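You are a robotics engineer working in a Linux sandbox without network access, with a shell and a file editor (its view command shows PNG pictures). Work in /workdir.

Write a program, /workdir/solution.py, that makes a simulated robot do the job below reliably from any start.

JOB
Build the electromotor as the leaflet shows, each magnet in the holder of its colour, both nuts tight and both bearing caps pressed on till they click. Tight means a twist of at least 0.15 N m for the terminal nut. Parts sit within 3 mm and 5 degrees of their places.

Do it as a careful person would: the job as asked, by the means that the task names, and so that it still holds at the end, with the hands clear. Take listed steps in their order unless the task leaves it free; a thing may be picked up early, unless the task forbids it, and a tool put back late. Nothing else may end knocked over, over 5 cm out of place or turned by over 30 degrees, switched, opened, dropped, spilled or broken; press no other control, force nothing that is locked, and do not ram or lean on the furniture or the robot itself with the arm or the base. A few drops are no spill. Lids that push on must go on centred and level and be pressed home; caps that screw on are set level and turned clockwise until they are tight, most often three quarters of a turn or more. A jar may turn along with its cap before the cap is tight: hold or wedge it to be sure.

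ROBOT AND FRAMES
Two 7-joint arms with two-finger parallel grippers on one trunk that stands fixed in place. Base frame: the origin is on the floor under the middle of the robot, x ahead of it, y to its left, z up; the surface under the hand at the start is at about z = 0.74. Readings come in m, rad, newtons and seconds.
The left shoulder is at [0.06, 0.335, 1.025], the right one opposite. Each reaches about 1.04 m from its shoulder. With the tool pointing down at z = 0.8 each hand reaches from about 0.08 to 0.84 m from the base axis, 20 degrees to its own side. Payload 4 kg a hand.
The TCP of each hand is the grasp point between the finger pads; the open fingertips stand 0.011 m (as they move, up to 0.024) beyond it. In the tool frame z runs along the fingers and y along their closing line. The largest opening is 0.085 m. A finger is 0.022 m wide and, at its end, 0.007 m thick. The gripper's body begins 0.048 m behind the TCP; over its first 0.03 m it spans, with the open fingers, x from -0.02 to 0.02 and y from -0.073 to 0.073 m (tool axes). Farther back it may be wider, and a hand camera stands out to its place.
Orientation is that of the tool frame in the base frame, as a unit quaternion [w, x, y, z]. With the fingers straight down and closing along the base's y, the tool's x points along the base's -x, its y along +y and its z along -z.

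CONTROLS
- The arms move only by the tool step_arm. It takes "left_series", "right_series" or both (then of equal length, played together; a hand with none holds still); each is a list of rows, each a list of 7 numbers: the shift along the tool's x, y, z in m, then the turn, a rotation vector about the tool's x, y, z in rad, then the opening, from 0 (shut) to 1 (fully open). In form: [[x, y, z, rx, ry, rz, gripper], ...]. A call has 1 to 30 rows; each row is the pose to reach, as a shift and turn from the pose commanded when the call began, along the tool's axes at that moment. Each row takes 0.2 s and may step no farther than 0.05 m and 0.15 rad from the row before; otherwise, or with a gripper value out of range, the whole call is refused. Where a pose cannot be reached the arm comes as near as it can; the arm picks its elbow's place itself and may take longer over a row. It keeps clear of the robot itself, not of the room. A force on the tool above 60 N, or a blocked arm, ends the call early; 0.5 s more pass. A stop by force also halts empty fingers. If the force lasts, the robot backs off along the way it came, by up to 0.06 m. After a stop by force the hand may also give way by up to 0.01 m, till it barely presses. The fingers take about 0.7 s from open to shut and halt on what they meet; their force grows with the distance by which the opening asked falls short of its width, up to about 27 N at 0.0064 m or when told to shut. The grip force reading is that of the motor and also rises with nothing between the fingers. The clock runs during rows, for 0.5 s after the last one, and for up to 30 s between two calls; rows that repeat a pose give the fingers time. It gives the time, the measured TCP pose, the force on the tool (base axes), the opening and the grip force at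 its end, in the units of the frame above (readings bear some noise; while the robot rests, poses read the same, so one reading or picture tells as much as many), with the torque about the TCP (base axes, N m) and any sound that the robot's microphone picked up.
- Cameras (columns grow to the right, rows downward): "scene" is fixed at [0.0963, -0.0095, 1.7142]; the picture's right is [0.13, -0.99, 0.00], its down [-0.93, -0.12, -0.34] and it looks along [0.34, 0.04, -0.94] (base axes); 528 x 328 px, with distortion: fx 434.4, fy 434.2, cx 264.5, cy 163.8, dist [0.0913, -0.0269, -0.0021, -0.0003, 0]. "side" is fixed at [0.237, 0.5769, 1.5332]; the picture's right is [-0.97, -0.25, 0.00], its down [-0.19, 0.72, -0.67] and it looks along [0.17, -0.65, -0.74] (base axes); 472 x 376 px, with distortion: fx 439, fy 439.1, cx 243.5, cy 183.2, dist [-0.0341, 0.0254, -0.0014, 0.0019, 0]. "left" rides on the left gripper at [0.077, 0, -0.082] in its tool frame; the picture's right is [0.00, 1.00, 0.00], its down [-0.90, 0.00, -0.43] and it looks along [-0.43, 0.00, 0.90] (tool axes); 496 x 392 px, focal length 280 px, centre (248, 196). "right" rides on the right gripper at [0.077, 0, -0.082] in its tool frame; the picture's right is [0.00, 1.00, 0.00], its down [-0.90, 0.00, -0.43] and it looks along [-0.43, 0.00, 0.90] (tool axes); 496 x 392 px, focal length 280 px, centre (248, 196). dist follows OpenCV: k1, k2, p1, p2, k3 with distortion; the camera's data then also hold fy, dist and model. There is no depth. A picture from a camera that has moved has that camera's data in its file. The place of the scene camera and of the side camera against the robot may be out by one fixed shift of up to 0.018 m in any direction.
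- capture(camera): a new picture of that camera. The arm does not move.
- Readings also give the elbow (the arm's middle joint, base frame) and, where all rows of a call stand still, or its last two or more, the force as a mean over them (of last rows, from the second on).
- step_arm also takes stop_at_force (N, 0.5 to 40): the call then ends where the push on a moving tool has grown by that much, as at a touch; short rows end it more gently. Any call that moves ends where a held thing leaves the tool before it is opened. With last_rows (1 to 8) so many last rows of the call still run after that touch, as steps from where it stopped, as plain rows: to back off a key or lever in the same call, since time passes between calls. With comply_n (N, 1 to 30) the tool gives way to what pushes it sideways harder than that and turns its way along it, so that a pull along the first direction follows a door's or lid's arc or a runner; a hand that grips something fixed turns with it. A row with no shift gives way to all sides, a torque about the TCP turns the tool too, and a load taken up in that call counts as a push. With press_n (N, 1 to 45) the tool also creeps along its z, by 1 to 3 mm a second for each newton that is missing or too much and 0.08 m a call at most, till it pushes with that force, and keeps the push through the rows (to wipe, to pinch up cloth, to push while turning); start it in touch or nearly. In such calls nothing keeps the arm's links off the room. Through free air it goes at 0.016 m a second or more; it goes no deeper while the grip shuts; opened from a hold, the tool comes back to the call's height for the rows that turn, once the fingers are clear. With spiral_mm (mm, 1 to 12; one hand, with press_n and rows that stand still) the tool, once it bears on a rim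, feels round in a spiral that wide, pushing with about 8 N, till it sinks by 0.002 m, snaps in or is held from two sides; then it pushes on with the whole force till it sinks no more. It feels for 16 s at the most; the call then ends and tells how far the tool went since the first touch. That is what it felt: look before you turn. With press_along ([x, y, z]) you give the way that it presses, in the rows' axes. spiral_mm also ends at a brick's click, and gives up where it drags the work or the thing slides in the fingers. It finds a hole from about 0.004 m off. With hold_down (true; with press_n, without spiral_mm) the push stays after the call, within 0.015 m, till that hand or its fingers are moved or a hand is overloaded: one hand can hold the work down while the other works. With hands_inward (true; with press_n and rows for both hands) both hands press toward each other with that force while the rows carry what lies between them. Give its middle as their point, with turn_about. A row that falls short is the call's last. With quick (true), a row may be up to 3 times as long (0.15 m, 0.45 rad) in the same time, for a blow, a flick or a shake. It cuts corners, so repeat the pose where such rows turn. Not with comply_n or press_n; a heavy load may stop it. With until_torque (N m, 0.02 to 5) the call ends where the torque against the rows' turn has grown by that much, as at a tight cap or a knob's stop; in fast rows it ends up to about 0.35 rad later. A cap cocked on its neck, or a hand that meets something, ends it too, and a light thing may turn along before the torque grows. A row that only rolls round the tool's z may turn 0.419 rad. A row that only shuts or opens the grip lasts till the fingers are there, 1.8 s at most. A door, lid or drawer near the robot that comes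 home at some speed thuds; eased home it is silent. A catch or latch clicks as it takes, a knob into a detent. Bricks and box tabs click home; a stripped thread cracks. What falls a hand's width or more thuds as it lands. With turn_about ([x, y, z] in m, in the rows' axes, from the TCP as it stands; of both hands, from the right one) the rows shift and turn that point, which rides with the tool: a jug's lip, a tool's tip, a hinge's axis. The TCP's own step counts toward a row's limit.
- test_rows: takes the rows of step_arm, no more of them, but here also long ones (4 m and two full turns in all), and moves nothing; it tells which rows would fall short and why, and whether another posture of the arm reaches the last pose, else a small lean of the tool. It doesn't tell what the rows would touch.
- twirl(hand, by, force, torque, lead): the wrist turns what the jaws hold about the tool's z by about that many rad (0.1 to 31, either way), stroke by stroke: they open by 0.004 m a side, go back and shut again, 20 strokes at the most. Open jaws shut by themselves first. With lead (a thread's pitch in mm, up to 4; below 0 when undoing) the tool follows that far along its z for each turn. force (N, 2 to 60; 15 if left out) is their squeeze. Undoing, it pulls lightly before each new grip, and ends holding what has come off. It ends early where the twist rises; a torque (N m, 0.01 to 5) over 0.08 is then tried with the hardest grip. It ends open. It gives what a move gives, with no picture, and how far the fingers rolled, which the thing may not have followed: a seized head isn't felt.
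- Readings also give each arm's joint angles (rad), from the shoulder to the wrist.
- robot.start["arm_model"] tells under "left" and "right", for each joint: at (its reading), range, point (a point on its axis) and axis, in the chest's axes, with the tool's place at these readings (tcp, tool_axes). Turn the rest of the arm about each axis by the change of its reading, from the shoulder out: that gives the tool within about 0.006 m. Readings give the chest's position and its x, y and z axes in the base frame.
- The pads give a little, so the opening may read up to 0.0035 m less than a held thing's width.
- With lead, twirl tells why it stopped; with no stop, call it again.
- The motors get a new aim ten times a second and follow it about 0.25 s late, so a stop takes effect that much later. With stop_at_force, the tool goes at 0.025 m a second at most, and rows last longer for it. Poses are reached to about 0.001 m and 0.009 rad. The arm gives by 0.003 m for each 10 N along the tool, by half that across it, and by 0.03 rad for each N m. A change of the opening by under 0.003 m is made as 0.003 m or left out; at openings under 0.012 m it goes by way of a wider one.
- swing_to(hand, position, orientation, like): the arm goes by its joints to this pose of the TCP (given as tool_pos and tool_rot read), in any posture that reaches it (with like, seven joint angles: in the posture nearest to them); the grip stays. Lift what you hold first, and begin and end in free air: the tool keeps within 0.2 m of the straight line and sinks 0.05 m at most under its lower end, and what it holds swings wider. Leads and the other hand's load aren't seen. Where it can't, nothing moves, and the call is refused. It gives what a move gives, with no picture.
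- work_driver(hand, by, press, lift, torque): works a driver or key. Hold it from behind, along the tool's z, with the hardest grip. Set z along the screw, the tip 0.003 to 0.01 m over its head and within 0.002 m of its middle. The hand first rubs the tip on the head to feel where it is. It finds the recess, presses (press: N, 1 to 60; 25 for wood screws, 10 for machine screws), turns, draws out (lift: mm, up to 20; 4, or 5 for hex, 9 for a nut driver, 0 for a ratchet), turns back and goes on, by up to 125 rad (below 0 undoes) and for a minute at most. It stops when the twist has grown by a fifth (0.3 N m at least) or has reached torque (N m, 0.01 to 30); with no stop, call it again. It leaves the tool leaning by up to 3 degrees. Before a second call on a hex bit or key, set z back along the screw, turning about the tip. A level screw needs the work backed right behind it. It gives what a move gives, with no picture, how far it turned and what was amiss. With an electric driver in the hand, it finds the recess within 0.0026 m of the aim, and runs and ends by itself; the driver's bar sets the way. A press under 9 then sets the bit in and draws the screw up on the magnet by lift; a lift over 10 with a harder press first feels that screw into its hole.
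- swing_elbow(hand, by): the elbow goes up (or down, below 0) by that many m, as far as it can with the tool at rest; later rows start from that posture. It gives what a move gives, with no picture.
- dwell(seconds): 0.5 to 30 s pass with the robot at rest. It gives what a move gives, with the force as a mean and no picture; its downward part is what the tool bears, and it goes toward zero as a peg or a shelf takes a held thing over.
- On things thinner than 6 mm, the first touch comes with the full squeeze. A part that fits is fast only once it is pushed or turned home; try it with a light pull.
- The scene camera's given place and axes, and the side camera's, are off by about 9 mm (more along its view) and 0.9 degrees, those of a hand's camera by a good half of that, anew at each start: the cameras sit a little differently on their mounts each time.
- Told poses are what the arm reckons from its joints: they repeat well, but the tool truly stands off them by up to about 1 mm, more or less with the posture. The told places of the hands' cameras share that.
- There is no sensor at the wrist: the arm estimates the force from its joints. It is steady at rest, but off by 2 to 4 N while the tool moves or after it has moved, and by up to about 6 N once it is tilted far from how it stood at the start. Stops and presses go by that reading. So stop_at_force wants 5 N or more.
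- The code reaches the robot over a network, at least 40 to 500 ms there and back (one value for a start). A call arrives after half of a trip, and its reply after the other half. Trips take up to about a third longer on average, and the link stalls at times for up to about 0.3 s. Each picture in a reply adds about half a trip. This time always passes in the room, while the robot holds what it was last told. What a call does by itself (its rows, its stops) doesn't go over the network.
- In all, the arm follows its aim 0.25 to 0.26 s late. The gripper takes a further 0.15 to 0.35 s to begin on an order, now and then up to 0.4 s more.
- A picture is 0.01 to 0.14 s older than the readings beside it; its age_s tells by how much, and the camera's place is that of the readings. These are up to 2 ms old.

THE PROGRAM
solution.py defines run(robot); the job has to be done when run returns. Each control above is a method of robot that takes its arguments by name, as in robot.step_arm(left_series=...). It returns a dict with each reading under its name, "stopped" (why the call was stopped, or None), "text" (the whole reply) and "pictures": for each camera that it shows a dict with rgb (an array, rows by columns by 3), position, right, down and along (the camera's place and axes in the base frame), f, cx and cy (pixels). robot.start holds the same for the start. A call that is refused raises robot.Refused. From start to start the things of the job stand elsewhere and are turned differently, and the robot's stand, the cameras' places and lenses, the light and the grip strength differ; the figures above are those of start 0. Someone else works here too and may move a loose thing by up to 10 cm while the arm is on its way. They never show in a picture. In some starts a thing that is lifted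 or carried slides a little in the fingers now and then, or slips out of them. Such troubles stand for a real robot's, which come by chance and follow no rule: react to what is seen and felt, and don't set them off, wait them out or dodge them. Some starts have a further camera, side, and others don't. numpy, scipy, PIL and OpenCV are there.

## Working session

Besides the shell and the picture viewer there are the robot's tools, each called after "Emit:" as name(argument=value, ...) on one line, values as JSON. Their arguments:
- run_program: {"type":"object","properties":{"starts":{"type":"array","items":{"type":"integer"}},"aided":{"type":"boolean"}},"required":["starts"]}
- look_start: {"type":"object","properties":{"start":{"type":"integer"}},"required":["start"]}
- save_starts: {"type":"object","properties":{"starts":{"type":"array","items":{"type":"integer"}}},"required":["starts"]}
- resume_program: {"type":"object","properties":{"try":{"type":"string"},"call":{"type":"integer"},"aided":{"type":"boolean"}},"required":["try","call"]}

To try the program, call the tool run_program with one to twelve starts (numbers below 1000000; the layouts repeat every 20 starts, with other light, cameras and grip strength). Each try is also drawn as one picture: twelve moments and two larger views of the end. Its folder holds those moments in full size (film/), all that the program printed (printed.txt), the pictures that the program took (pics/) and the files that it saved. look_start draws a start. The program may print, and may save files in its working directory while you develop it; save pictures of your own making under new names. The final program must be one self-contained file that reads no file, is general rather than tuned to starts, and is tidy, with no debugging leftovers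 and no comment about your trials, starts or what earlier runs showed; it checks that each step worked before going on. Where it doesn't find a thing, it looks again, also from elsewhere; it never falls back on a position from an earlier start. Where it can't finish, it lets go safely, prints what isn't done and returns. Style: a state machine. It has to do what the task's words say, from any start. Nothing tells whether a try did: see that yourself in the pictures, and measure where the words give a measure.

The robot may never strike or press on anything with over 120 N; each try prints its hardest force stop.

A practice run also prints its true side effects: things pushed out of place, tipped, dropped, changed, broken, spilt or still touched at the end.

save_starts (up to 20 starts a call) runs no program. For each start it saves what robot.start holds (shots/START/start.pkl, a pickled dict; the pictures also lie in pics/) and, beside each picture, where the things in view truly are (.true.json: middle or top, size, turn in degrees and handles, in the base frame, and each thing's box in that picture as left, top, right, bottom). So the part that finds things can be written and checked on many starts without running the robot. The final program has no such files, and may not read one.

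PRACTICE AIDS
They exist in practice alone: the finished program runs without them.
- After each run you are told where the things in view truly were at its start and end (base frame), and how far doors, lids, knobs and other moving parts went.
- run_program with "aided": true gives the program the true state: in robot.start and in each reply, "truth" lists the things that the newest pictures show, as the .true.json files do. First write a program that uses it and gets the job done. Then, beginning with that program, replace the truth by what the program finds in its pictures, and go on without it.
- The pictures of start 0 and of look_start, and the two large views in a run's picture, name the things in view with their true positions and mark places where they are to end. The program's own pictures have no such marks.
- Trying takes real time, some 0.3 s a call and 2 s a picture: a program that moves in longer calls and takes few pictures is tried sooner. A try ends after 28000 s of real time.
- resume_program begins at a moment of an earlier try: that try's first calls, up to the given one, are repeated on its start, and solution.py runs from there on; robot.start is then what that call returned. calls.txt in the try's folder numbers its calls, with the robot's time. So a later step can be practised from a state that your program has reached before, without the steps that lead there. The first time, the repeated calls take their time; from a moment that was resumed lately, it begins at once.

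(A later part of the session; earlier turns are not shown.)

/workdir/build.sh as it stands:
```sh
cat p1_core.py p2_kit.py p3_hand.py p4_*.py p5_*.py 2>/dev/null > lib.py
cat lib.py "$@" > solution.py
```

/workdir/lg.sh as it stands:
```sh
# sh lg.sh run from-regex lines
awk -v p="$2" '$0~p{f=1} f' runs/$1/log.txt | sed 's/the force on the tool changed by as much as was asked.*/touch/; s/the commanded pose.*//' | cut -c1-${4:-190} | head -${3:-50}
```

```bash
cd /workdir && cat p5_job.py
```

```text
# ---------------------------------------------------------------- the job

TABLE_Z = 0.74
CRUISE = 88.0
PITCH = 0.8
NUT_RISE = 5.6
STROKE = 200.0
TRIES = 6
MOST_STATES = 300


class Job:
    """The state machine: each state is a method that returns the next one."""

    def __init__(self, robot):
        self.robot = robot
        self.hands = Hand(robot, "left"), Hand(robot, "right")
        self.hand = self.hands[0]
        self.base = None
        self.todo, self.done = list(STEPS), []
        self.loose, self.stands = [], []
        self.part = self.hold = self.width = self.seat = self.held = self.shown = None
        self.pictures = []
        self.tries = self.turns = 0

    def run(self):
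        state = self.locate
        for _ in range(MOST_STATES):
            try:
                state = state()
            except (Trouble, self.robot.Refused) as trouble:
                print("trouble:", trouble)
                state = self.recover
            if state is None:
                break
        self.finish()

    # ------------------------------------------------------------ what is known

    @property
    def kind(self):
        return self.todo[0][0]

    def built(self):
        """The base and what has been fitted to it."""
        return [(BASE, self.base), (CORNER_BLOCKS, self.base),
                *((kind.shape, self.base @ seat) for kind, seat in self.done)]

    def obstacles(self):
        return [*self.built(), (LEAFLET, self.base), *self.stands,
                *(part.solid for part in self.loose if part is not self.part)]

    def note_parts(self, picture):
        """Brings the list of loose parts up to date with a picture; returns those that it shows."""
        kinds = [kind for kind in KINDS if any(kind is step[0] for step in self.todo)]
        seen = find_parts(picture, kinds, self.base, self.built())
        hidden, unseen = silhouette(picture, picture.fingers), []
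        for old in self.loose:
            rivals = [new for new in seen if np.linalg.norm(old.middle - new.middle) < 15 * MM]
            pixels = picture.project(carry(inv(picture.camera) @ old.place, old.kind.shape.cloud))
            if picture.inside(pixels).all() and hidden[tuple(pixels.astype(int).T[::-1])].mean() < 0.1:
                again = follow(picture, old, self.built())
                if again and all(again.score > rival.score for rival in rivals):
                    seen = [new for new in seen if new not in rivals] + [again]
            elif not rivals:
                unseen.append(old)
        self.loose = seen + unseen
        return seen

    def hand_for(self, point):
        return self.hands[0 if point[1] > self.base[1, 3] else 1]

    def height(self):
        """How far the held part stands above its seat, in mm."""
        return (inv(self.base @ self.seat) @ self.hand.pose @ self.held)[2, 3] / MM

    # ------------------------------------------------------------ moving about

    def lookout(self, hand):
        return self.base @ at(25, hand.sign * 270, 220, 180)

    def fly(self, goal):
        """Up to where nothing is in the way, across, and gently down to the goal."""
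        hand = self.hand

        def raised(T):
            things = [(shape, T) for shape in hand_shapes(hand.opening)]
            if self.held is not None:
                things.append((self.kind.shape, T @ self.held))
            lowest = min(carry(place, shape.cloud)[:, 2].min() for shape, place in things)
            return pose(z=max(0, self.base[2, 3] + CRUISE * MM - lowest)) @ T

        for stage in raised(hand.pose), raised(goal):
            if not hand.near(stage, 3, 1.5):
                hand.travel(stage)
        if not hand.near(goal, 4, 2):
            hand.feel_to(goal)

    def park(self):
        self.hand.asked = min(self.hand.opening, FULL_OPENING)
        self.fly(self.lookout(self.hand))
        self.hand.grip(FULL_OPENING)

    def use(self, hand):
        """Works on with this hand; the other one waits at its lookout."""
        if hand is not self.hand:
            self.park()
            self.hand = hand

    # ------------------------------------------------------------ states: getting ready

    def locate(self):
        """Finds the base in the first pictures, or from other places over the table."""
        spots = [None] + [(x, y) for x in (450, 330) for y in (130, 330)]
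        for spot in spots:
            for hand in self.hands:
                if spot:
                    hand.travel(at(spot[0], hand.sign * spot[1], 1080, 90 * hand.sign))
                picture = hand.look()
                if not spot:
                    hand.mount = mount_from_fingers(picture)[0]
                    picture.camera = picture.hand @ hand.mount
                if self.base is None:
                    self.base = find_base(picture, TABLE_Z + BOARD_THICKNESS * MM)
            if self.base is not None:
                return self.calibrate
        return None

    def calibrate(self):
        """Learns how each camera sits on its hand, and looks over both halves of the board."""
        for hand in self.hands:
            hand.travel(pose(z=max(0, hand.pose[2, 3] - self.lookout(hand)[2, 3])) @ self.lookout(hand))
        for hand in self.hands[::-1]:
            self.hand = hand
            pictures = []
            for yaw, height in (180, 190), (180, 105), (90, 105), (90, 190):
                self.fly(self.base @ at(0, 0, height, hand.sign * yaw) @ at(77 - 0.36 * (height + 57)))
                pictures.append(hand.look())
            hand.mount, self.base = mount_from_base(pictures, self.base)
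            self.park()
            for part in self.note_parts(hand.look()):
                if part.kind.stand and not part.rest:
                    self.stands.append((part.kind.stand, part.place))
        return self.choose

    # ------------------------------------------------------------ states: fetching a part

    def choose(self):
        """Picks a part for the next step."""
        if not self.todo:
            return self.inspect
        parts = [part for part in self.loose if part.kind is self.kind]
        if not parts:
            return self.search
        self.part = max(parts, key=lambda part: min(part.score, 0.5) - np.linalg.norm(part.middle - self.base[:3, 3]) / 10)
        self.use(self.hand_for(self.part.middle))
        return self.approach

    def search(self):
        """Looks over the board from one place after another till a part for the step shows."""
        hands = sorted(self.hands, key=lambda hand: hand is not self.hand)
        for x, y, z, yaw in (25, 270, 220, 180), (0, 100, 200, 180), (-40, 200, 220, 90), (-100, 250, 260, 180):
            for hand in hands:
                self.use(hand)
                hand.asked = FULL_OPENING
                self.fly(self.base @ at(x, hand.sign * y, z, hand.sign * yaw))
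                if any(part.kind is self.kind for part in self.note_parts(hand.look())):
                    return self.choose
        return None

    def plan(self):
        """Chooses the hold and the way round that leave the hand most room, here and at the seat."""
        hand, kind, obstacles = self.hand, self.kind, self.obstacles()

        def room(T, opening):
            wrist = abs(hand.wrist_at(T))
            gap = min(clearance(shape, T, obstacles, 5) for shape in hand_shapes(opening))
            return gap - (wrist / WRIST_RANGE) ** 2 - 20 * (wrist > WRIST_RANGE - 10 * DEG)

        options = []
        for rank, (tips, width) in enumerate(kind.holds):
            for turn in range(0, 360, min(kind.twin, 180)):
                hold = tips @ at(0, 0, tip_depth(width), turn)
                seats = [self.todo[0][1] @ at(yaw=yaw) for yaw in range(0, 360, kind.twin)]
                there, seat = max(((room(self.base @ seat @ hold, width + 7), seat) for seat in seats),
                                  key=lambda option: option[0])
                for slack in 16, 8:
                    here = room(self.part.place @ hold, width + slack)
                    options.append((here + there + slack / 8 - rank / 2, hold, width, seat, width + slack))
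        _, self.hold, self.width, self.seat, hand.asked = max(options, key=lambda option: option[0])

    def approach(self):
        """Hovers over the part and sees that it is still there."""
        hand = self.hand
        for _ in range(3):
            self.plan()
            goal = self.part.place @ self.hold
            goal[2, 3] = self.base[2, 3] + (CRUISE + tip_depth(self.width)) * MM
            if self.pictures and hand.near(goal, 8, 20):
                return self.grasp
            self.fly(goal)
            self.pictures = [hand.look()]
            parts = [part for part in self.note_parts(self.pictures[0]) if part.kind is self.kind]
            if not parts:
                self.loose = [part for part in self.loose if part is not self.part]
                raise Trouble("the " + self.kind.name + " is not where it was")
            self.part = min(parts, key=lambda part: np.linalg.norm(part.middle - self.part.middle))
            if self.part.rest:
                raise Trouble("the " + self.kind.name + " lies on its side")
        raise Trouble("the " + self.kind.name + " doesn't stay in its place")

    def grasp(self):
        """Lowers the open fingers round the part, looks once more, and shuts them."""
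        hand, shape, place = self.hand, self.kind.shape, self.part.place
        goal = place @ self.hold
        hand.move(at(z=(hand.pose[2, 3] - goal[2, 3]) / MM - 15) @ goal)
        hand.feel_to(goal)
        self.pictures.append(hand.look())
        place, _ = refine(self.pictures, shape, place, (2, 2, 2, 0, 0, 3), reaches=(6, 4, 3, 2, 1.5))
        if Sight(*sight_of(self.pictures[-1], shape, place)).support() < 0.35:
            raise Trouble("the " + self.kind.name + " is not between the fingers")
        if not hand.near(place @ self.hold, 1.5, 3):
            hand.feel_to(place @ self.hold)
        hand.grip(0)
        if abs(hand.opening - self.width) > 3:
            raise Trouble("the fingers did not get hold of the " + self.kind.name)
        picture = hand.look()
        place, _ = refine([picture], shape, place, (1, 1, 0, 0, 0, 2))
        self.held = inv(picture.hand) @ place
        self.shown = fit_in_hand(picture, shape, self.held)[0]
        self.loose.remove(self.part)
        return self.align

    # ------------------------------------------------------------ states: fitting it

    def check_hold(self):
        """Sees that the part is still in the fingers, and where; returns the picture."""
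        hand, shape = self.hand, self.kind.shape
        if hand.opening < self.width - 4:
            raise Trouble("the " + self.kind.name + " slipped out")
        picture = hand.look()
        shown, support = fit_in_hand(picture, shape, self.shown)
        if support < 0.4:
            raise Trouble("can't make out the " + self.kind.name + " in the fingers")
        before, now = (picture.project(carry(inv(hand.mount) @ T, shape.cloud)) for T in (self.shown, shown))
        if np.linalg.norm(now - before, axis=1).mean() > 1.5:
            print("slid", unpack(shown @ inv(self.shown)) * U, support)
            self.held, self.shown = shown @ inv(self.shown) @ self.held, shown
        return picture

    def find_base_again(self, picture, part_place):
        others = [(self.kind.shape, part_place), *self.built()[2:]]
        base, support = refine([picture], BASE, self.base, (2, 2, 2, 0, 0, 1), others)
        if support < 0.5:
            raise Trouble("can't make out the base")
        self.base = base

    def align(self):
        """Brings the part over its seat and measures both, as it may have slid in the fingers."""
        hand, over = self.hand, at(z=self.kind.lead + 10)
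        self.fly(over @ self.base @ self.seat @ inv(self.held))
        for _ in range(4):
            picture = self.check_hold()
            self.find_base_again(picture, picture.hand @ self.held)
            goal = over @ self.base @ self.seat @ inv(self.held)
            if hand.near(goal, 3, 2):
                return self.insert
            hand.feel_to(goal)
        raise Trouble("can't line the " + self.kind.name + " up with its seat")

    def insert(self):
        """Lowers the part till it bears, and pushes it home."""
        hand, kind = self.hand, self.kind
        goal = self.base @ self.seat @ inv(self.held)
        home = 2 + NUT_RISE * (kind is NUT) + 1.5 * (kind is CAP)
        hand.move(at(z=kind.lead + 3) @ goal, at(z=-3) @ goal, pace=3, stop_at_force=6)
        hand.press(kind.push)
        if self.height() > home:
            hand.press(kind.push + 4, spiral_mm=2)
        if self.height() > home:
            raise Trouble("the " + kind.name + " does not go into its seat")
        self.turns = NUT_RISE / PITCH + 0.5
        return {NUT: self.screw, CAP: self.click}.get(kind, self.release)

    def over_stud(self, yaw):
        """The hand's pose for turning the nut from straight above."""
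        return self.base @ self.todo[0][1] @ at(0, 0, self.height() - self.held[2, 3] / MM, yaw)

    def screw(self):
        """Runs the nut down stroke by stroke, with a grip so light that it slips where the nut sticks."""
        hand, loose, light = self.hand, self.width + 5, self.width - 4.5
        middle = 180 + (hand.bearing(hand.pose) - yaw_of(self.base)) / DEG

        def past_middle():
            return wrap((yaw_of(hand.pose) - yaw_of(self.base)) / DEG - middle, 360)

        def roll(by, lead):
            rows = math.ceil(abs(by) / 23)
            return [at(0, 0, lead * by / 360 * k / rows, by * k / rows) for k in range(1, rows + 1)]

        while self.turns > 0:
            if not hand.near(self.over_stud(middle + past_middle()), 2, 2):
                hand.grip(loose + 2)
                hand.feel_to(self.over_stud(middle + past_middle()))
            if hand.asked > self.width or past_middle() < 0:
                rows = roll(STROKE / 2 - past_middle(), 0)
                hand.play([at(), *rows, rows[-1]], [loose] * (len(rows) + 1) + [light])
            if abs(hand.opening - self.width) > 3:
                raise Trouble("the nut is not on its stud")
            start = past_middle()
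            hand.play(roll(-STROKE / 2 - start, PITCH), until_torque=0.5)
            self.turns -= max(start - past_middle(), 30) / 360
        return self.tighten

    def tighten(self):
        """Twists the nut to well above the torque that counts as tight."""
        hand = self.hand
        hand.grip(self.width + 5)
        hand.travel(self.over_stud(200), pace=10)
        torque = 0.25 if self.tries < 2 else 0.19
        reply = hand.read(self.robot.twirl(hand=hand.side, by=0.8, lead=PITCH, torque=torque, force=25))
        hand.asked = hand.opening
        if "rose to the torque" in str(reply["stopped"]):
            return self.release
        self.tries, self.turns = self.tries + 1, 0.8
        return self.screw if self.tries < TRIES else None

    def click(self):
        """Presses the cap on till it clicks."""
        hand = self.hand
        hand.sounds.clear()
        for force in 22, 30, 40:
            hand.press(force)
            if any("snap" in sound or "click" in sound for sound in hand.sounds):
                hand.press(4, rows=5)
                return self.release
        raise Trouble("the cap does not click")

    def release(self):
        """Lets go, rises, and sees that the part sits in its place."""
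        hand, kind = self.hand, self.kind
        hand.grip(max(self.width + 7, min(hand.opening, FULL_OPENING)))
        self.held = None
        hand.shift(z=45)
        picture = hand.look()
        self.find_base_again(picture, self.base @ self.seat)
        place, support = refine([picture], kind.shape, self.base @ self.seat, (0, 0, 3, 2, 2, 2), self.built())
        off = unpack(inv(self.base @ self.seat) @ place)
        print("placed", kind.name, off * U, support)
        if support < 0.4 or np.linalg.norm(off[:3]) > 3 * MM or np.linalg.norm(off[3:5]) > 4 * DEG:
            print("the " + kind.name + " does not sit in its place")
            return None
        self.done.append(self.todo.pop(0))
        self.pictures, self.tries = [], 0
        return self.choose

    # ------------------------------------------------------------ states: trouble, and the end

    def recover(self):
        hand = self.hand
        self.pictures = []
        self.tries += 1
        hand.look()
        if self.tries > TRIES:
            return None
        if self.held is not None and hand.asked < self.width and hand.opening > self.width - 4:
            hand.shift(z=max(0, self.kind.lead + 8 - self.height()))
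            return self.align
        if self.held is not None or hand.asked < self.width:
            hand.grip(self.width + 7)
        self.held = None
        return self.choose

    def inspect(self):
        return None

    def finish(self):
        try:
            if self.base is not None and self.held is None:
                self.park()
        except (Trouble, self.robot.Refused) as trouble:
            print("trouble:", trouble)
        for kind, _ in self.todo:
            print("not done:", kind.name)


def run(robot):
    Job(robot).run()
```

```bash
cd /workdir && cat devrun.py dev.py t8.py mkres.py; ls runs | tail -5; ls
```

```text
# ======== dev only
import pickle, sys, time, traceback
np.set_printoptions(precision=2, suppress=True, linewidth=200)
U = np.array([1e3, 1e3, 1e3, 57.3, 57.3, 57.3])
SHOTS = []; STATES = {}; LOG = open('log.txt', 'w'); _print = print
def log(*a): _print(*a, file=LOG, flush=True)
def print(*a, **k):
    log(*a)
    if not str(a[0]).startswith(('placed', ' ')): _print(*a)
T0 = time.time()
class Guard(BaseException): pass
class Spy:
    def __init__(s, robot):
        s._r = robot; s.start = robot.start; s.Refused = robot.Refused; s.n = 0; s.last = robot.start; s.t = robot.start.get('t', 0)
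    def __getattr__(s, name):
        f = getattr(s._r, name)
        def call(**kw):
            if time.time() - T0 > 1200 or s.n > 1200: raise Guard()
            r = f(**kw); s.n += 1; s.last = r; s.t = r.get('t', s.t)
            extra = [l for l in r['text'].split('\n') if not l.startswith(('t:', 'left_', 'right_', 'chest', 'left joints', 'right joints'))]
            extra = [l for l in extra if not l.startswith('stops so far')]
            if name != 'capture' and (extra or r.get('stopped')):
                log(f'   [{s.n} {name} t={s.t}]', ' | '.join(extra)[:300])
            return r
        return call
_look = Hand.look
def look(self):
    p = _look(self); r = self.reply
    SHOTS.append(dict(n=self.robot.n, side=self.side, data=self.robot.last['pictures'][self.side], reply={k: v for k, v in r.items() if k not in ('pictures', 'truth', 'arm_model')}, mount=self.mount, truth=self.robot.last.get('truth'), job=snapshot()))
    log(f'   [{self.robot.n} shot {len(SHOTS)-1}]')
    return p
Hand.look = look
_refine = refine
def refine(pictures, shape, place, spread, others=(), reaches=(4, 3, 2, 1.5), slide=0, axes=None):
    out = _refine(pictures, shape, place, spread, others, reaches, slide, axes)
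    who = sys._getframe(1).f_code.co_name
    if who == 'fit_in_hand': who = sys._getframe(2).f_code.co_name + ' inhand'
    if who not in ('match_blob', 'find_base', 'follow'):
        log(f'     refine {who} {"base" if shape is BASE else "part"} moved', unpack(inv(place) @ out[0]) * U, round(out[1], 2))
    return out
_press = Hand.press
def press(self, force, rows=8, **o):
    r = _press(self, force, rows, **o)
    if JOB.held is not None and JOB.seat is not None: log(f'     press {force} {o}', unpack(inv(JOB.base @ JOB.seat) @ self.pose @ JOB.held) * U, 'F', self.force, 'open', self.opening)
    return r
Hand.press = press
_note = Job.note_parts
def note_parts(self, picture):
    seen = _note(self, picture)
    log('     seen', '; '.join(f'{p.kind.name[-6:]} r{p.rest} {(carry(inv(self.base), p.middle)*1e3).round().astype(int).tolist()} {yaw_of(p.place)/DEG:.0f} s{p.score:.2f}' for p in seen))
    return seen
Job.note_parts = note_parts
def enc(v):
    if isinstance(v, Kind): return ('K', KINDS.index(v))
    if isinstance(v, Shape): return ('S', [k.stand for k in KINDS].index(v))
    if isinstance(v, Part): return ('P', id(v), KINDS.index(v.kind), v.place, v.rest, v.score)
    if isinstance(v, Hand): return ('H', v.side)
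    if isinstance(v, list): return ('L', [enc(x) for x in v])
    if isinstance(v, tuple): return ('T', [enc(x) for x in v])
    if isinstance(v, Picture): return ('V', None)
    return ('V', v)
def dec(e, job, memo):
    k = e[0]
    if k == 'K': return KINDS[e[1]]
    if k == 'S': return KINDS[e[1]].stand
    if k == 'P': return memo.setdefault(e[1], Part(KINDS[e[2]], *e[3:]))
    if k == 'H': return job.hands[e[1] == 'right']
    if k == 'L': return [dec(x, job, memo) for x in e[1]]
    if k == 'T': return tuple(dec(x, job, memo) for x in e[1])
    return e[1]
def snapshot():
    return dict(job={k: enc(v) for k, v in vars(JOB).items() if k not in ('robot', 'hands', 'pictures') and not callable(v)},
                hands=[dict(mount=h.mount, asked=h.asked, offsets=list(h.offsets[-9:])) for h in JOB.hands])
def restore(job, snap):
    memo = {}
    for k, e in snap['job'].items(): setattr(job, k, dec(e, job, memo))
    for h, d in zip(job.hands, snap['hands']): vars(h).update(d)
def traced(name):
    f = getattr(Job, name)
    def state(self):
        STATES[self.robot.n] = (name, snapshot())
        h = self.hand
        log(f'{name} call {self.robot.n} t={self.robot.t} {self.todo[0][0].name if self.todo else ""} {h.side}',
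            '' if self.base is None else (unpack(inv(self.base) @ h.pose) * U).round(1), f'open {h.opening:.1f} wrist {h.wrist/DEG:.0f}')
        if HOOK: 
            other = HOOK(self, name)
            if other: return other
        return f(self)
    state.__name__ = name
    setattr(Job, name, state)
for _n in 'locate calibrate choose search approach grasp align insert screw tighten click release recover inspect finish upend set_down thumb reseat'.split():
    if hasattr(Job, _n): traced(_n)
HOOK = None; RESUME = None
def run(robot):
    global JOB
    t0 = time.time()
    try:
        JOB = Job(Spy(robot))
        if RESUME:
            name, snap = pickle.loads(RESUME); restore(JOB, snap); JOB.locate = getattr(JOB, name)
        JOB.run()
    except (Exception, Guard): print(traceback.format_exc())
    _print('robot time', JOB.robot.t, 'real', round(time.time() - t0), 'calls', JOB.robot.n)
    pickle.dump(SHOTS, open('shots.pkl', 'wb')); pickle.dump(STATES, open('states.pkl', 'wb'))
import pickle,sys
from lib import *
np.set_printoptions(precision=2,suppress=True,linewidth=160)
def q2R(q): return Rotation.from_quat([q[1],q[2],q[3],q[0]]).as_matrix()
def overlay(items,sc=5,pad=15,size=None,gamma=0.75):
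    """items: list of Sight (same picture)"""
    pic=items[0].picture; P=np.vstack([s.pixels for s in items]+[np.zeros((0,2))])
    if len(P)==0: P=np.array([[248,196.]])
    lo=np.maximum(P.min(0)-pad,0).astype(int); hi=np.minimum(P.max(0)+pad,pic.size).astype(int)
    if size: sc=min(size[0]/(hi-lo)[0],size[1]/(hi-lo)[1])
    im=(255*(pic.rgb[lo[1]:hi[1],lo[0]:hi[0],::-1]/255.)**gamma).astype(np.uint8)
    im=cv2.resize(im,None,fx=sc,fy=sc,interpolation=cv2.INTER_CUBIC)
    for s in items:
        s.match(2)
        for p,n,o,w in zip(s.pixels,s.normals,s.offsets,s.weights):
            q=(p-lo+0.5)*sc-0.5
            cv2.circle(im,tuple(np.rint(q*16).astype(int)),22,(255,255,0) if w>0.25 and abs(o)<1 else (255,0,255),-1,cv2.LINE_AA,4)
    if size:
        out=np.zeros((size[1],size[0],3),np.uint8); im=im[:size[1],:size[0]]; out[:im.shape[0],:im.shape[1]]=im; im=out
    return im
def sheet(ims,nc,name='v/a.png'):
    ims=list(ims)
    while len(ims)%nc: ims.append(ims[0]*0)
    cv2.imwrite(name,np.vstack([np.hstack(ims[i:i+nc]) for i in range(0,len(ims),nc)]))
from scipy.optimize import least_squares
def geomfit(build,G,keys,terms,nx,reaches=(3,2,1.5,1.5),xprior=0.05):
    """terms(x)-> list of (pic, seen, others); x extra params (mm / mrad)"""
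    G=dict(G); X=np.zeros(nx)
    mk=lambda g: build(type('G',(),g))
    for reach in reaches:
        sh=mk(G); ss=[Sight(p,sh,S,o).match(reach) for p,S,o in terms(X*1e-3)]; C={}
        def res(x):
            k=tuple(x[:len(keys)])
            if k not in C: C[k]=mk({**G,**{n:G[n]+x[j] for j,n in enumerate(keys)}})
            out=[]
            for s,(p,S,o) in zip(ss,terms((X+x[len(keys):])*1e-3)):
                e=C[k].edges[sh.edge[s.index]]
                a=p.project(carry(S,e[:,0])); b=p.project(carry(S,e[:,1])); q=s.pixels+s.normals*s.offsets[:,None]
                d=(b-a)/np.linalg.norm(b-a,axis=1,keepdims=True); out.append(((q-a)[:,0]*d[:,1]-(q-a)[:,1]*d[:,0])*np.sqrt(s.weights))
            return np.r_[np.concatenate(out),x[:len(keys)]*0.3,(X+x[len(keys):])*xprior]
        r=least_squares(res,np.zeros(len(keys)+nx),loss='cauchy',f_scale=0.4,max_nfev=8)
        G.update({k:round(G[k]+float(r.x[j]),2) for j,k in enumerate(keys)}); X=X+r.x[len(keys):]
    print('median',np.median(abs(r.fun)).round(3),G)
    return G,X*1e-3,mk(G)
class FakeRobot:
    def __init__(s,d): s.start=d
    def capture(s,camera): return s.start
    def dwell(s,seconds): return s.start
def start_pic(n,side):
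    d=pickle.load(open(f'shots/{n}/start.pkl','rb')); d.setdefault('text',''); h=Hand(FakeRobot(d),side); return h,h.look()
U=np.array([1e3,1e3,1e3,57.3,57.3,57.3])

def shots(run):
    out=[]
    for e in pickle.load(open(run+'/shots.pkl','rb')):
        d=dict(e['reply'],pictures={e['side']:e['data']}); h=Hand(FakeRobot(d),e['side']); h.mount=e['mount']; p=h.look(); p.n=e['n']; p.reply=e['reply']; p.side=e['side']; out.append(p)
    return out

def truth(n):
    import json,glob
    out={}
    for f in sorted(glob.glob(f'shots/{n}/pics/*.true.json')):
        for t in json.load(open(f))['things']: out[(t['name'],tuple(t['centre']))]=t
    return list(out.values())

def picks(run):
    """(kind index, [hover, open, shut] shot numbers) for each grasp in a run"""
    import re
    out=[]; last=None; cur=None
    for l in open(run+'/log.txt'):
        m=re.match(r'\s+\[\d+ shot (\d+)\]',l)
        if m:
            last=int(m[1])
            if cur is not None and len(cur[1])<4: cur[1].append(last)
        elif l.startswith('grasp call'):
            cur=([i for i,k in enumerate(KINDS) if k.name in l][0],[last]); out.append(cur)
    return out
from dev import *
ims=[]
for run,idx,kind in (('019_start9',[59,60,61,62],RED_MAGNET),('019_start11',[29,30,31,32],BRUSH),('019_start8',[59,60,61,62],RED_MAGNET)):
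    run='runs/'+run; S=shots(run); E=pickle.load(open(run+'/shots.pkl','rb'))
    held=E[idx[1]]['job']['job']['shown'][1]
    for i in idx:
        ims.append(overlay([Sight(*sight_of(S[i],kind.shape,S[i].hand@held))],size=(450,450)))
sheet(ims,4)
# python3 mkres.py run call [extra.py]: solution.py that resumes the job's state at that call
import sys,pickle,os
S=pickle.load(open(f'runs/{sys.argv[1]}/states.pkl','rb')); name,snap=S[int(sys.argv[2])]
extra=' '.join(sys.argv[3:])
os.system(f'sh build.sh devrun.py {extra}')
open('solution.py','a').write(f'\nRESUME = {pickle.dumps((name,snap))!r}\n'); print('resumes in',name)
018_start4
019_start10
019_start11
019_start8
019_start9
ba0.py
build.sh
c1.py
colours.pkl
crop.py
dev.py
devlog.py
devrun.py
dump.py
e1.py
e2.py
e3.py
e4.py
e5.py
e6.py
e7.py
e8.py
e_common.py
g1.pkl
g1.py
g2.py
g3.py
g4.py
g5.py
g6.py
g7.py
g8.py
lg.sh
lib.py
lib0.py
mkres.py
mont.py
mount0.pkl
mounts.pkl
p1_core.py
p2_kit.py
p3_hand.py
p4_see.py
p5_job.py
p5_job.v1.bak
pics
runs
shots
solution.py
start0
sv.py
t1.py
t2.py
t3.py
t4.py
t5.py
t6.py
t7.py
t8.py
v
x1.py
z.py
```

View /workdir/v/a.png

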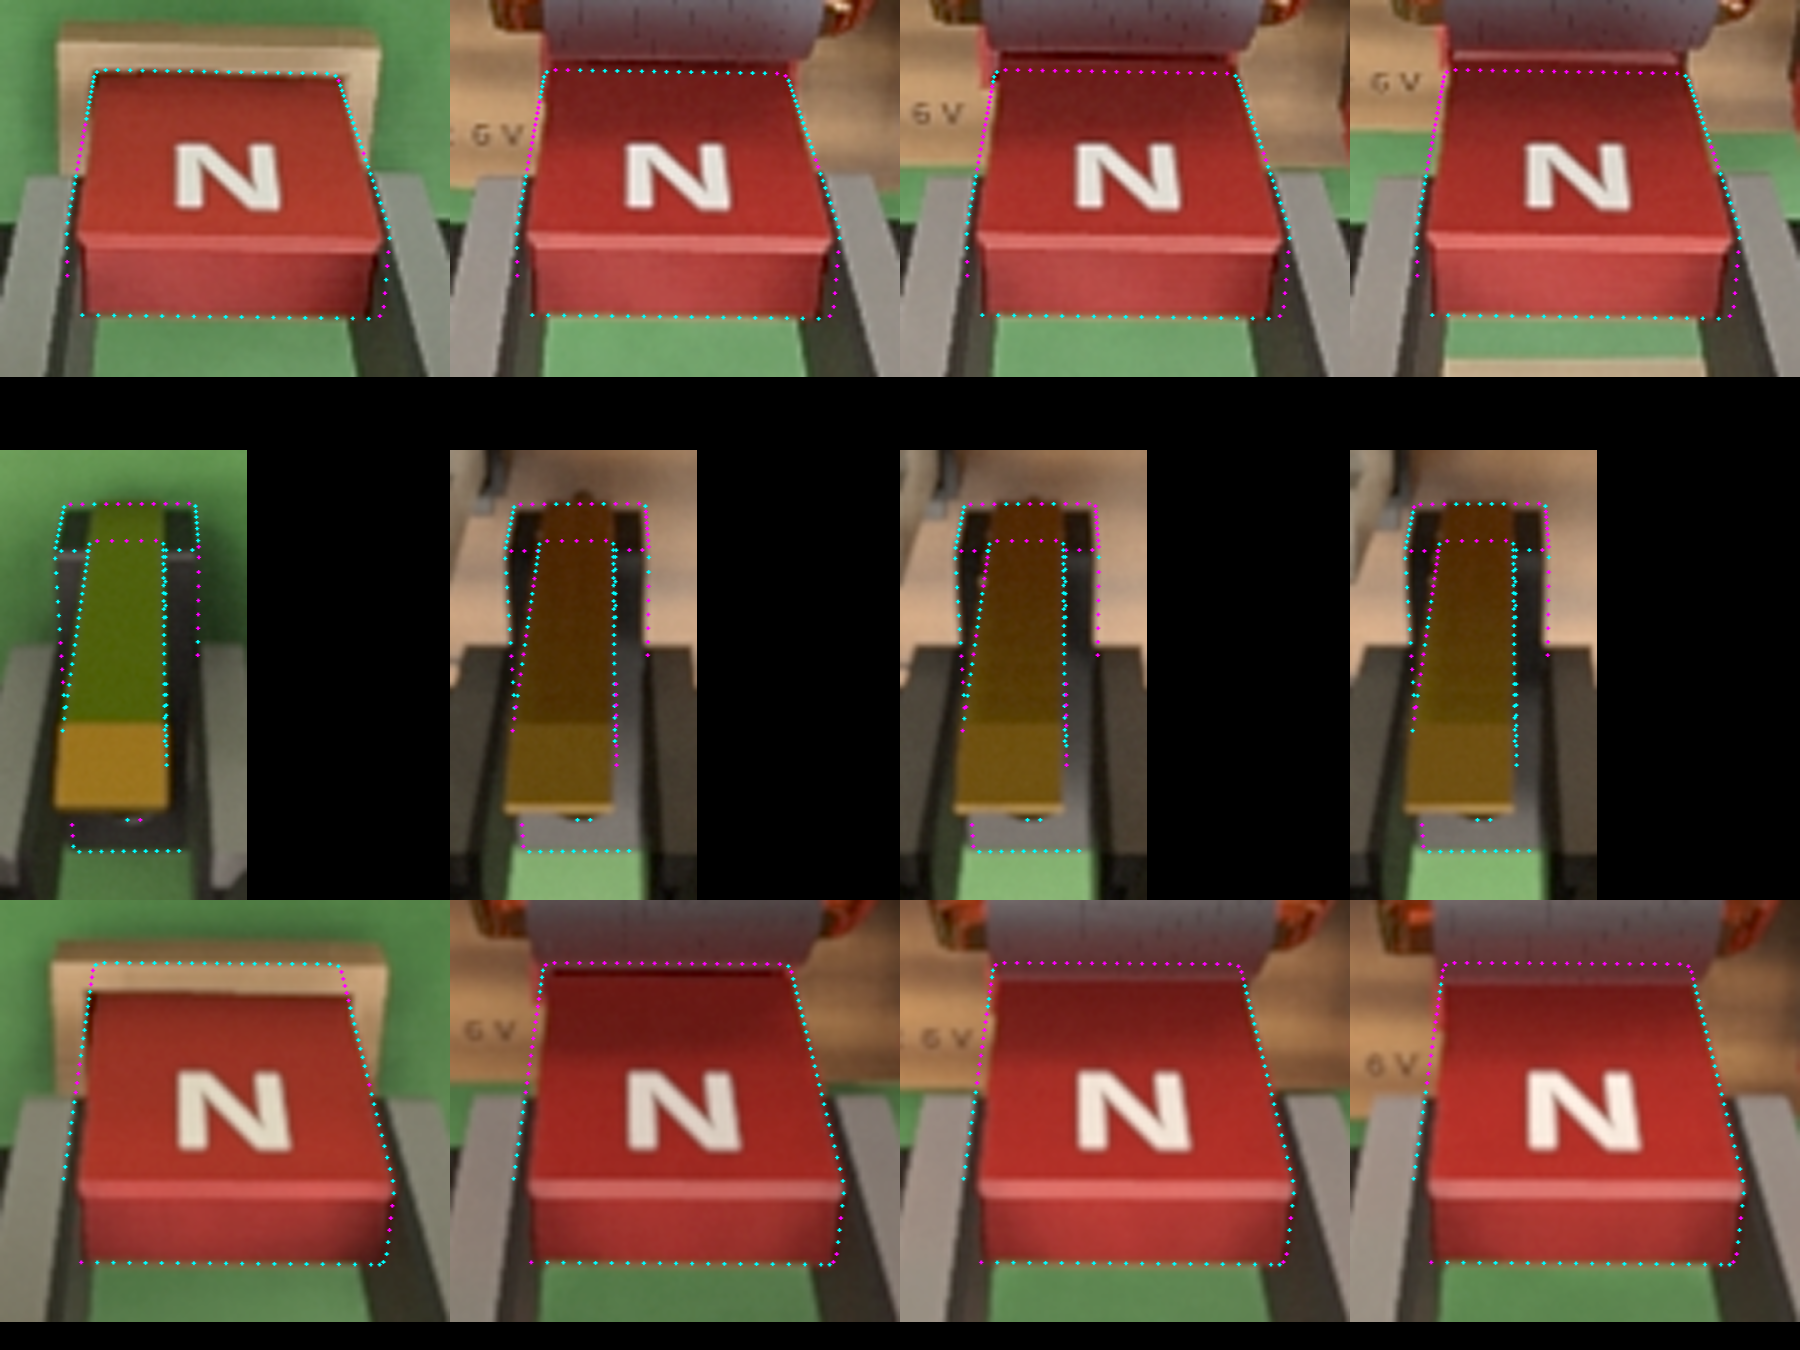

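```bash
cd /workdir && ls runs/019_start8 runs/019_start8/film; cat runs/019_start8/printed.txt | head -30; sh lg.sh 019_start8 "grasp call" 40 200 | head -90
```

```text
runs/019_start8:
calls.txt
film
film.png
log.txt
pics
printed.txt
shots.pkl
solution.py
states.pkl

runs/019_start8/film:
00_0s.png
01_24s.png
02_49s.png
03_82s.png
04_105s.png
05_138s.png
06_175s.png
07_228s.png
08_289s.png
09_418s.png
10_531s.png
11_626s.png
slid [ 2.26  0.81 -2.33 -0.4   0.3  -0.23] 0.9428571428571428
slid [-2.33  0.03  1.82  0.04 -4.05 -0.09] 0.9436619718309859
slid [-0.83 -0.61  0.31  1.22 -2.23  0.51] 0.9090909090909091
robot time 625.5 real 677 calls 295
grasp call 30 t=49.0 bearing post left [-79.3 169.8 112.7  -0.1   0.1 179.5] open 27.5 wrist -44
   [33 shot 13]
     refine grasp part moved [-0.6  -0.06  1.36  0.    0.    0.81] 0.86
   [35 shot 14]
     refine grasp part moved [0.14 0.59 0.   0.   0.   0.3 ] 0.84
     refine grasp inhand part moved [-0.05 -0.01  0.61  0.04 -0.71 -0.05] 0.84
align call 35 t=55.5 bearing post left [-79.4 169.9  47.5   0.1   0.1 179. ] open 12.1 wrist -55
   [39 shot 15]
     refine check_hold inhand part moved [-0.35 -0.    0.38  0.05  0.02 -0.1 ] 0.83
     refine find_base_again base moved [ 0.01  0.23  0.01  0.   -0.    0.07] 0.93
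insert call 39 t=62.7 bearing post left [ -1.1 -58.   85.5  -0.3   0.7 178.1] open 12.1 wrist -65
   [40 step_arm t=65.1] stopped in row 7 (left hand): touch
     press 12 {} [-0.34 -0.04  0.39 -0.23 -0.21  0.04] F [-1.5  2.2 12.2] open 12.1
release call 41 t=67.3 bearing post left [  0.1 -58.   62.6   0.2  -0.  178.6] open 12.1 wrist -66
   [44 shot 16]
     refine find_base_again base moved [-0.22  0.02  0.02 -0.    0.   -0.07] 0.92
     refine release part moved [ 0.37  0.1   0.26  0.26 -0.88 -0.86] 0.83
placed bearing post [ 0.37  0.1   0.26  0.26 -0.88 -0.86] 0.8303571428571429
choose call 44 t=70.5 bearing post left [ -0.3 -58.2 102.1   0.4   0.2 178.6] open 18.7 wrist -64
approach call 44 t=70.5 bearing post left [ -0.3 -58.2 102.1   0.4   0.2 178.6] open 18.7 wrist -64
   [47 shot 17]
     seen ng cap r0 [-9, 170, 7] 0 s0.91; ng cap r0 [-9, 235, 7] -180 s0.87; g post r0 [-79, 235, 24] 0 s0.79
grasp call 47 t=75.4 bearing post left [ -78.7  235.1  112.9    0.3   -0.2 -179.4] open 28.1 wrist -32
   [50 shot 18]
     refine grasp part moved [ 0.95  0.02  1.68  0.    0.   -0.08] 0.89
   [53 shot 19]
     refine grasp part moved [ 0.11  0.03  0.    0.    0.   -0.13] 0.84
     refine grasp inhand part moved [ 0.07 -0.    0.82 -0.09  0.92 -0.01] 0.83
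align call 53 t=83.3 bearing post left [ -78.   235.2   48.5   -0.2   -0.  -179.8] open 12.1 wrist -43
   [57 shot 20]
     refine check_hold inhand part moved [ 0.33  0.03  0.32  0.02 -0.07 -0.06] 0.85
     refine find_base_again base moved [ 0.56  0.24  0.   -0.    0.   -0.1 ] 0.86
insert call 57 t=90.0 bearing post left [  -0.6   54.3   86.9   -0.3   -0.6 -179.8] open 12.1 wrist -58
   [58 step_arm t=93.1] stopped in row 11 (left hand): touch
     press 12 {} [ 0.7  -0.19  0.74 -0.05 -0.17  0.04] F [-2.2  0.7 10.7] open 12.1
release call 59 t=95.4 bearing post left [   0.4   54.6   63.6    0.3   -0.3 -179.8] open 12.1 wrist -60
   [62 shot 21]
     refine find_base_again base moved [-0.13 -0.14  0.04  0.   -0.    0.04] 0.86
     refine release part moved [-0.53 -0.    0.49  0.01  1.26  1.13] 0.77
placed bearing post [-0.53 -0.    0.49  0.01  1.26  1.13] 0.7711864406779662
```

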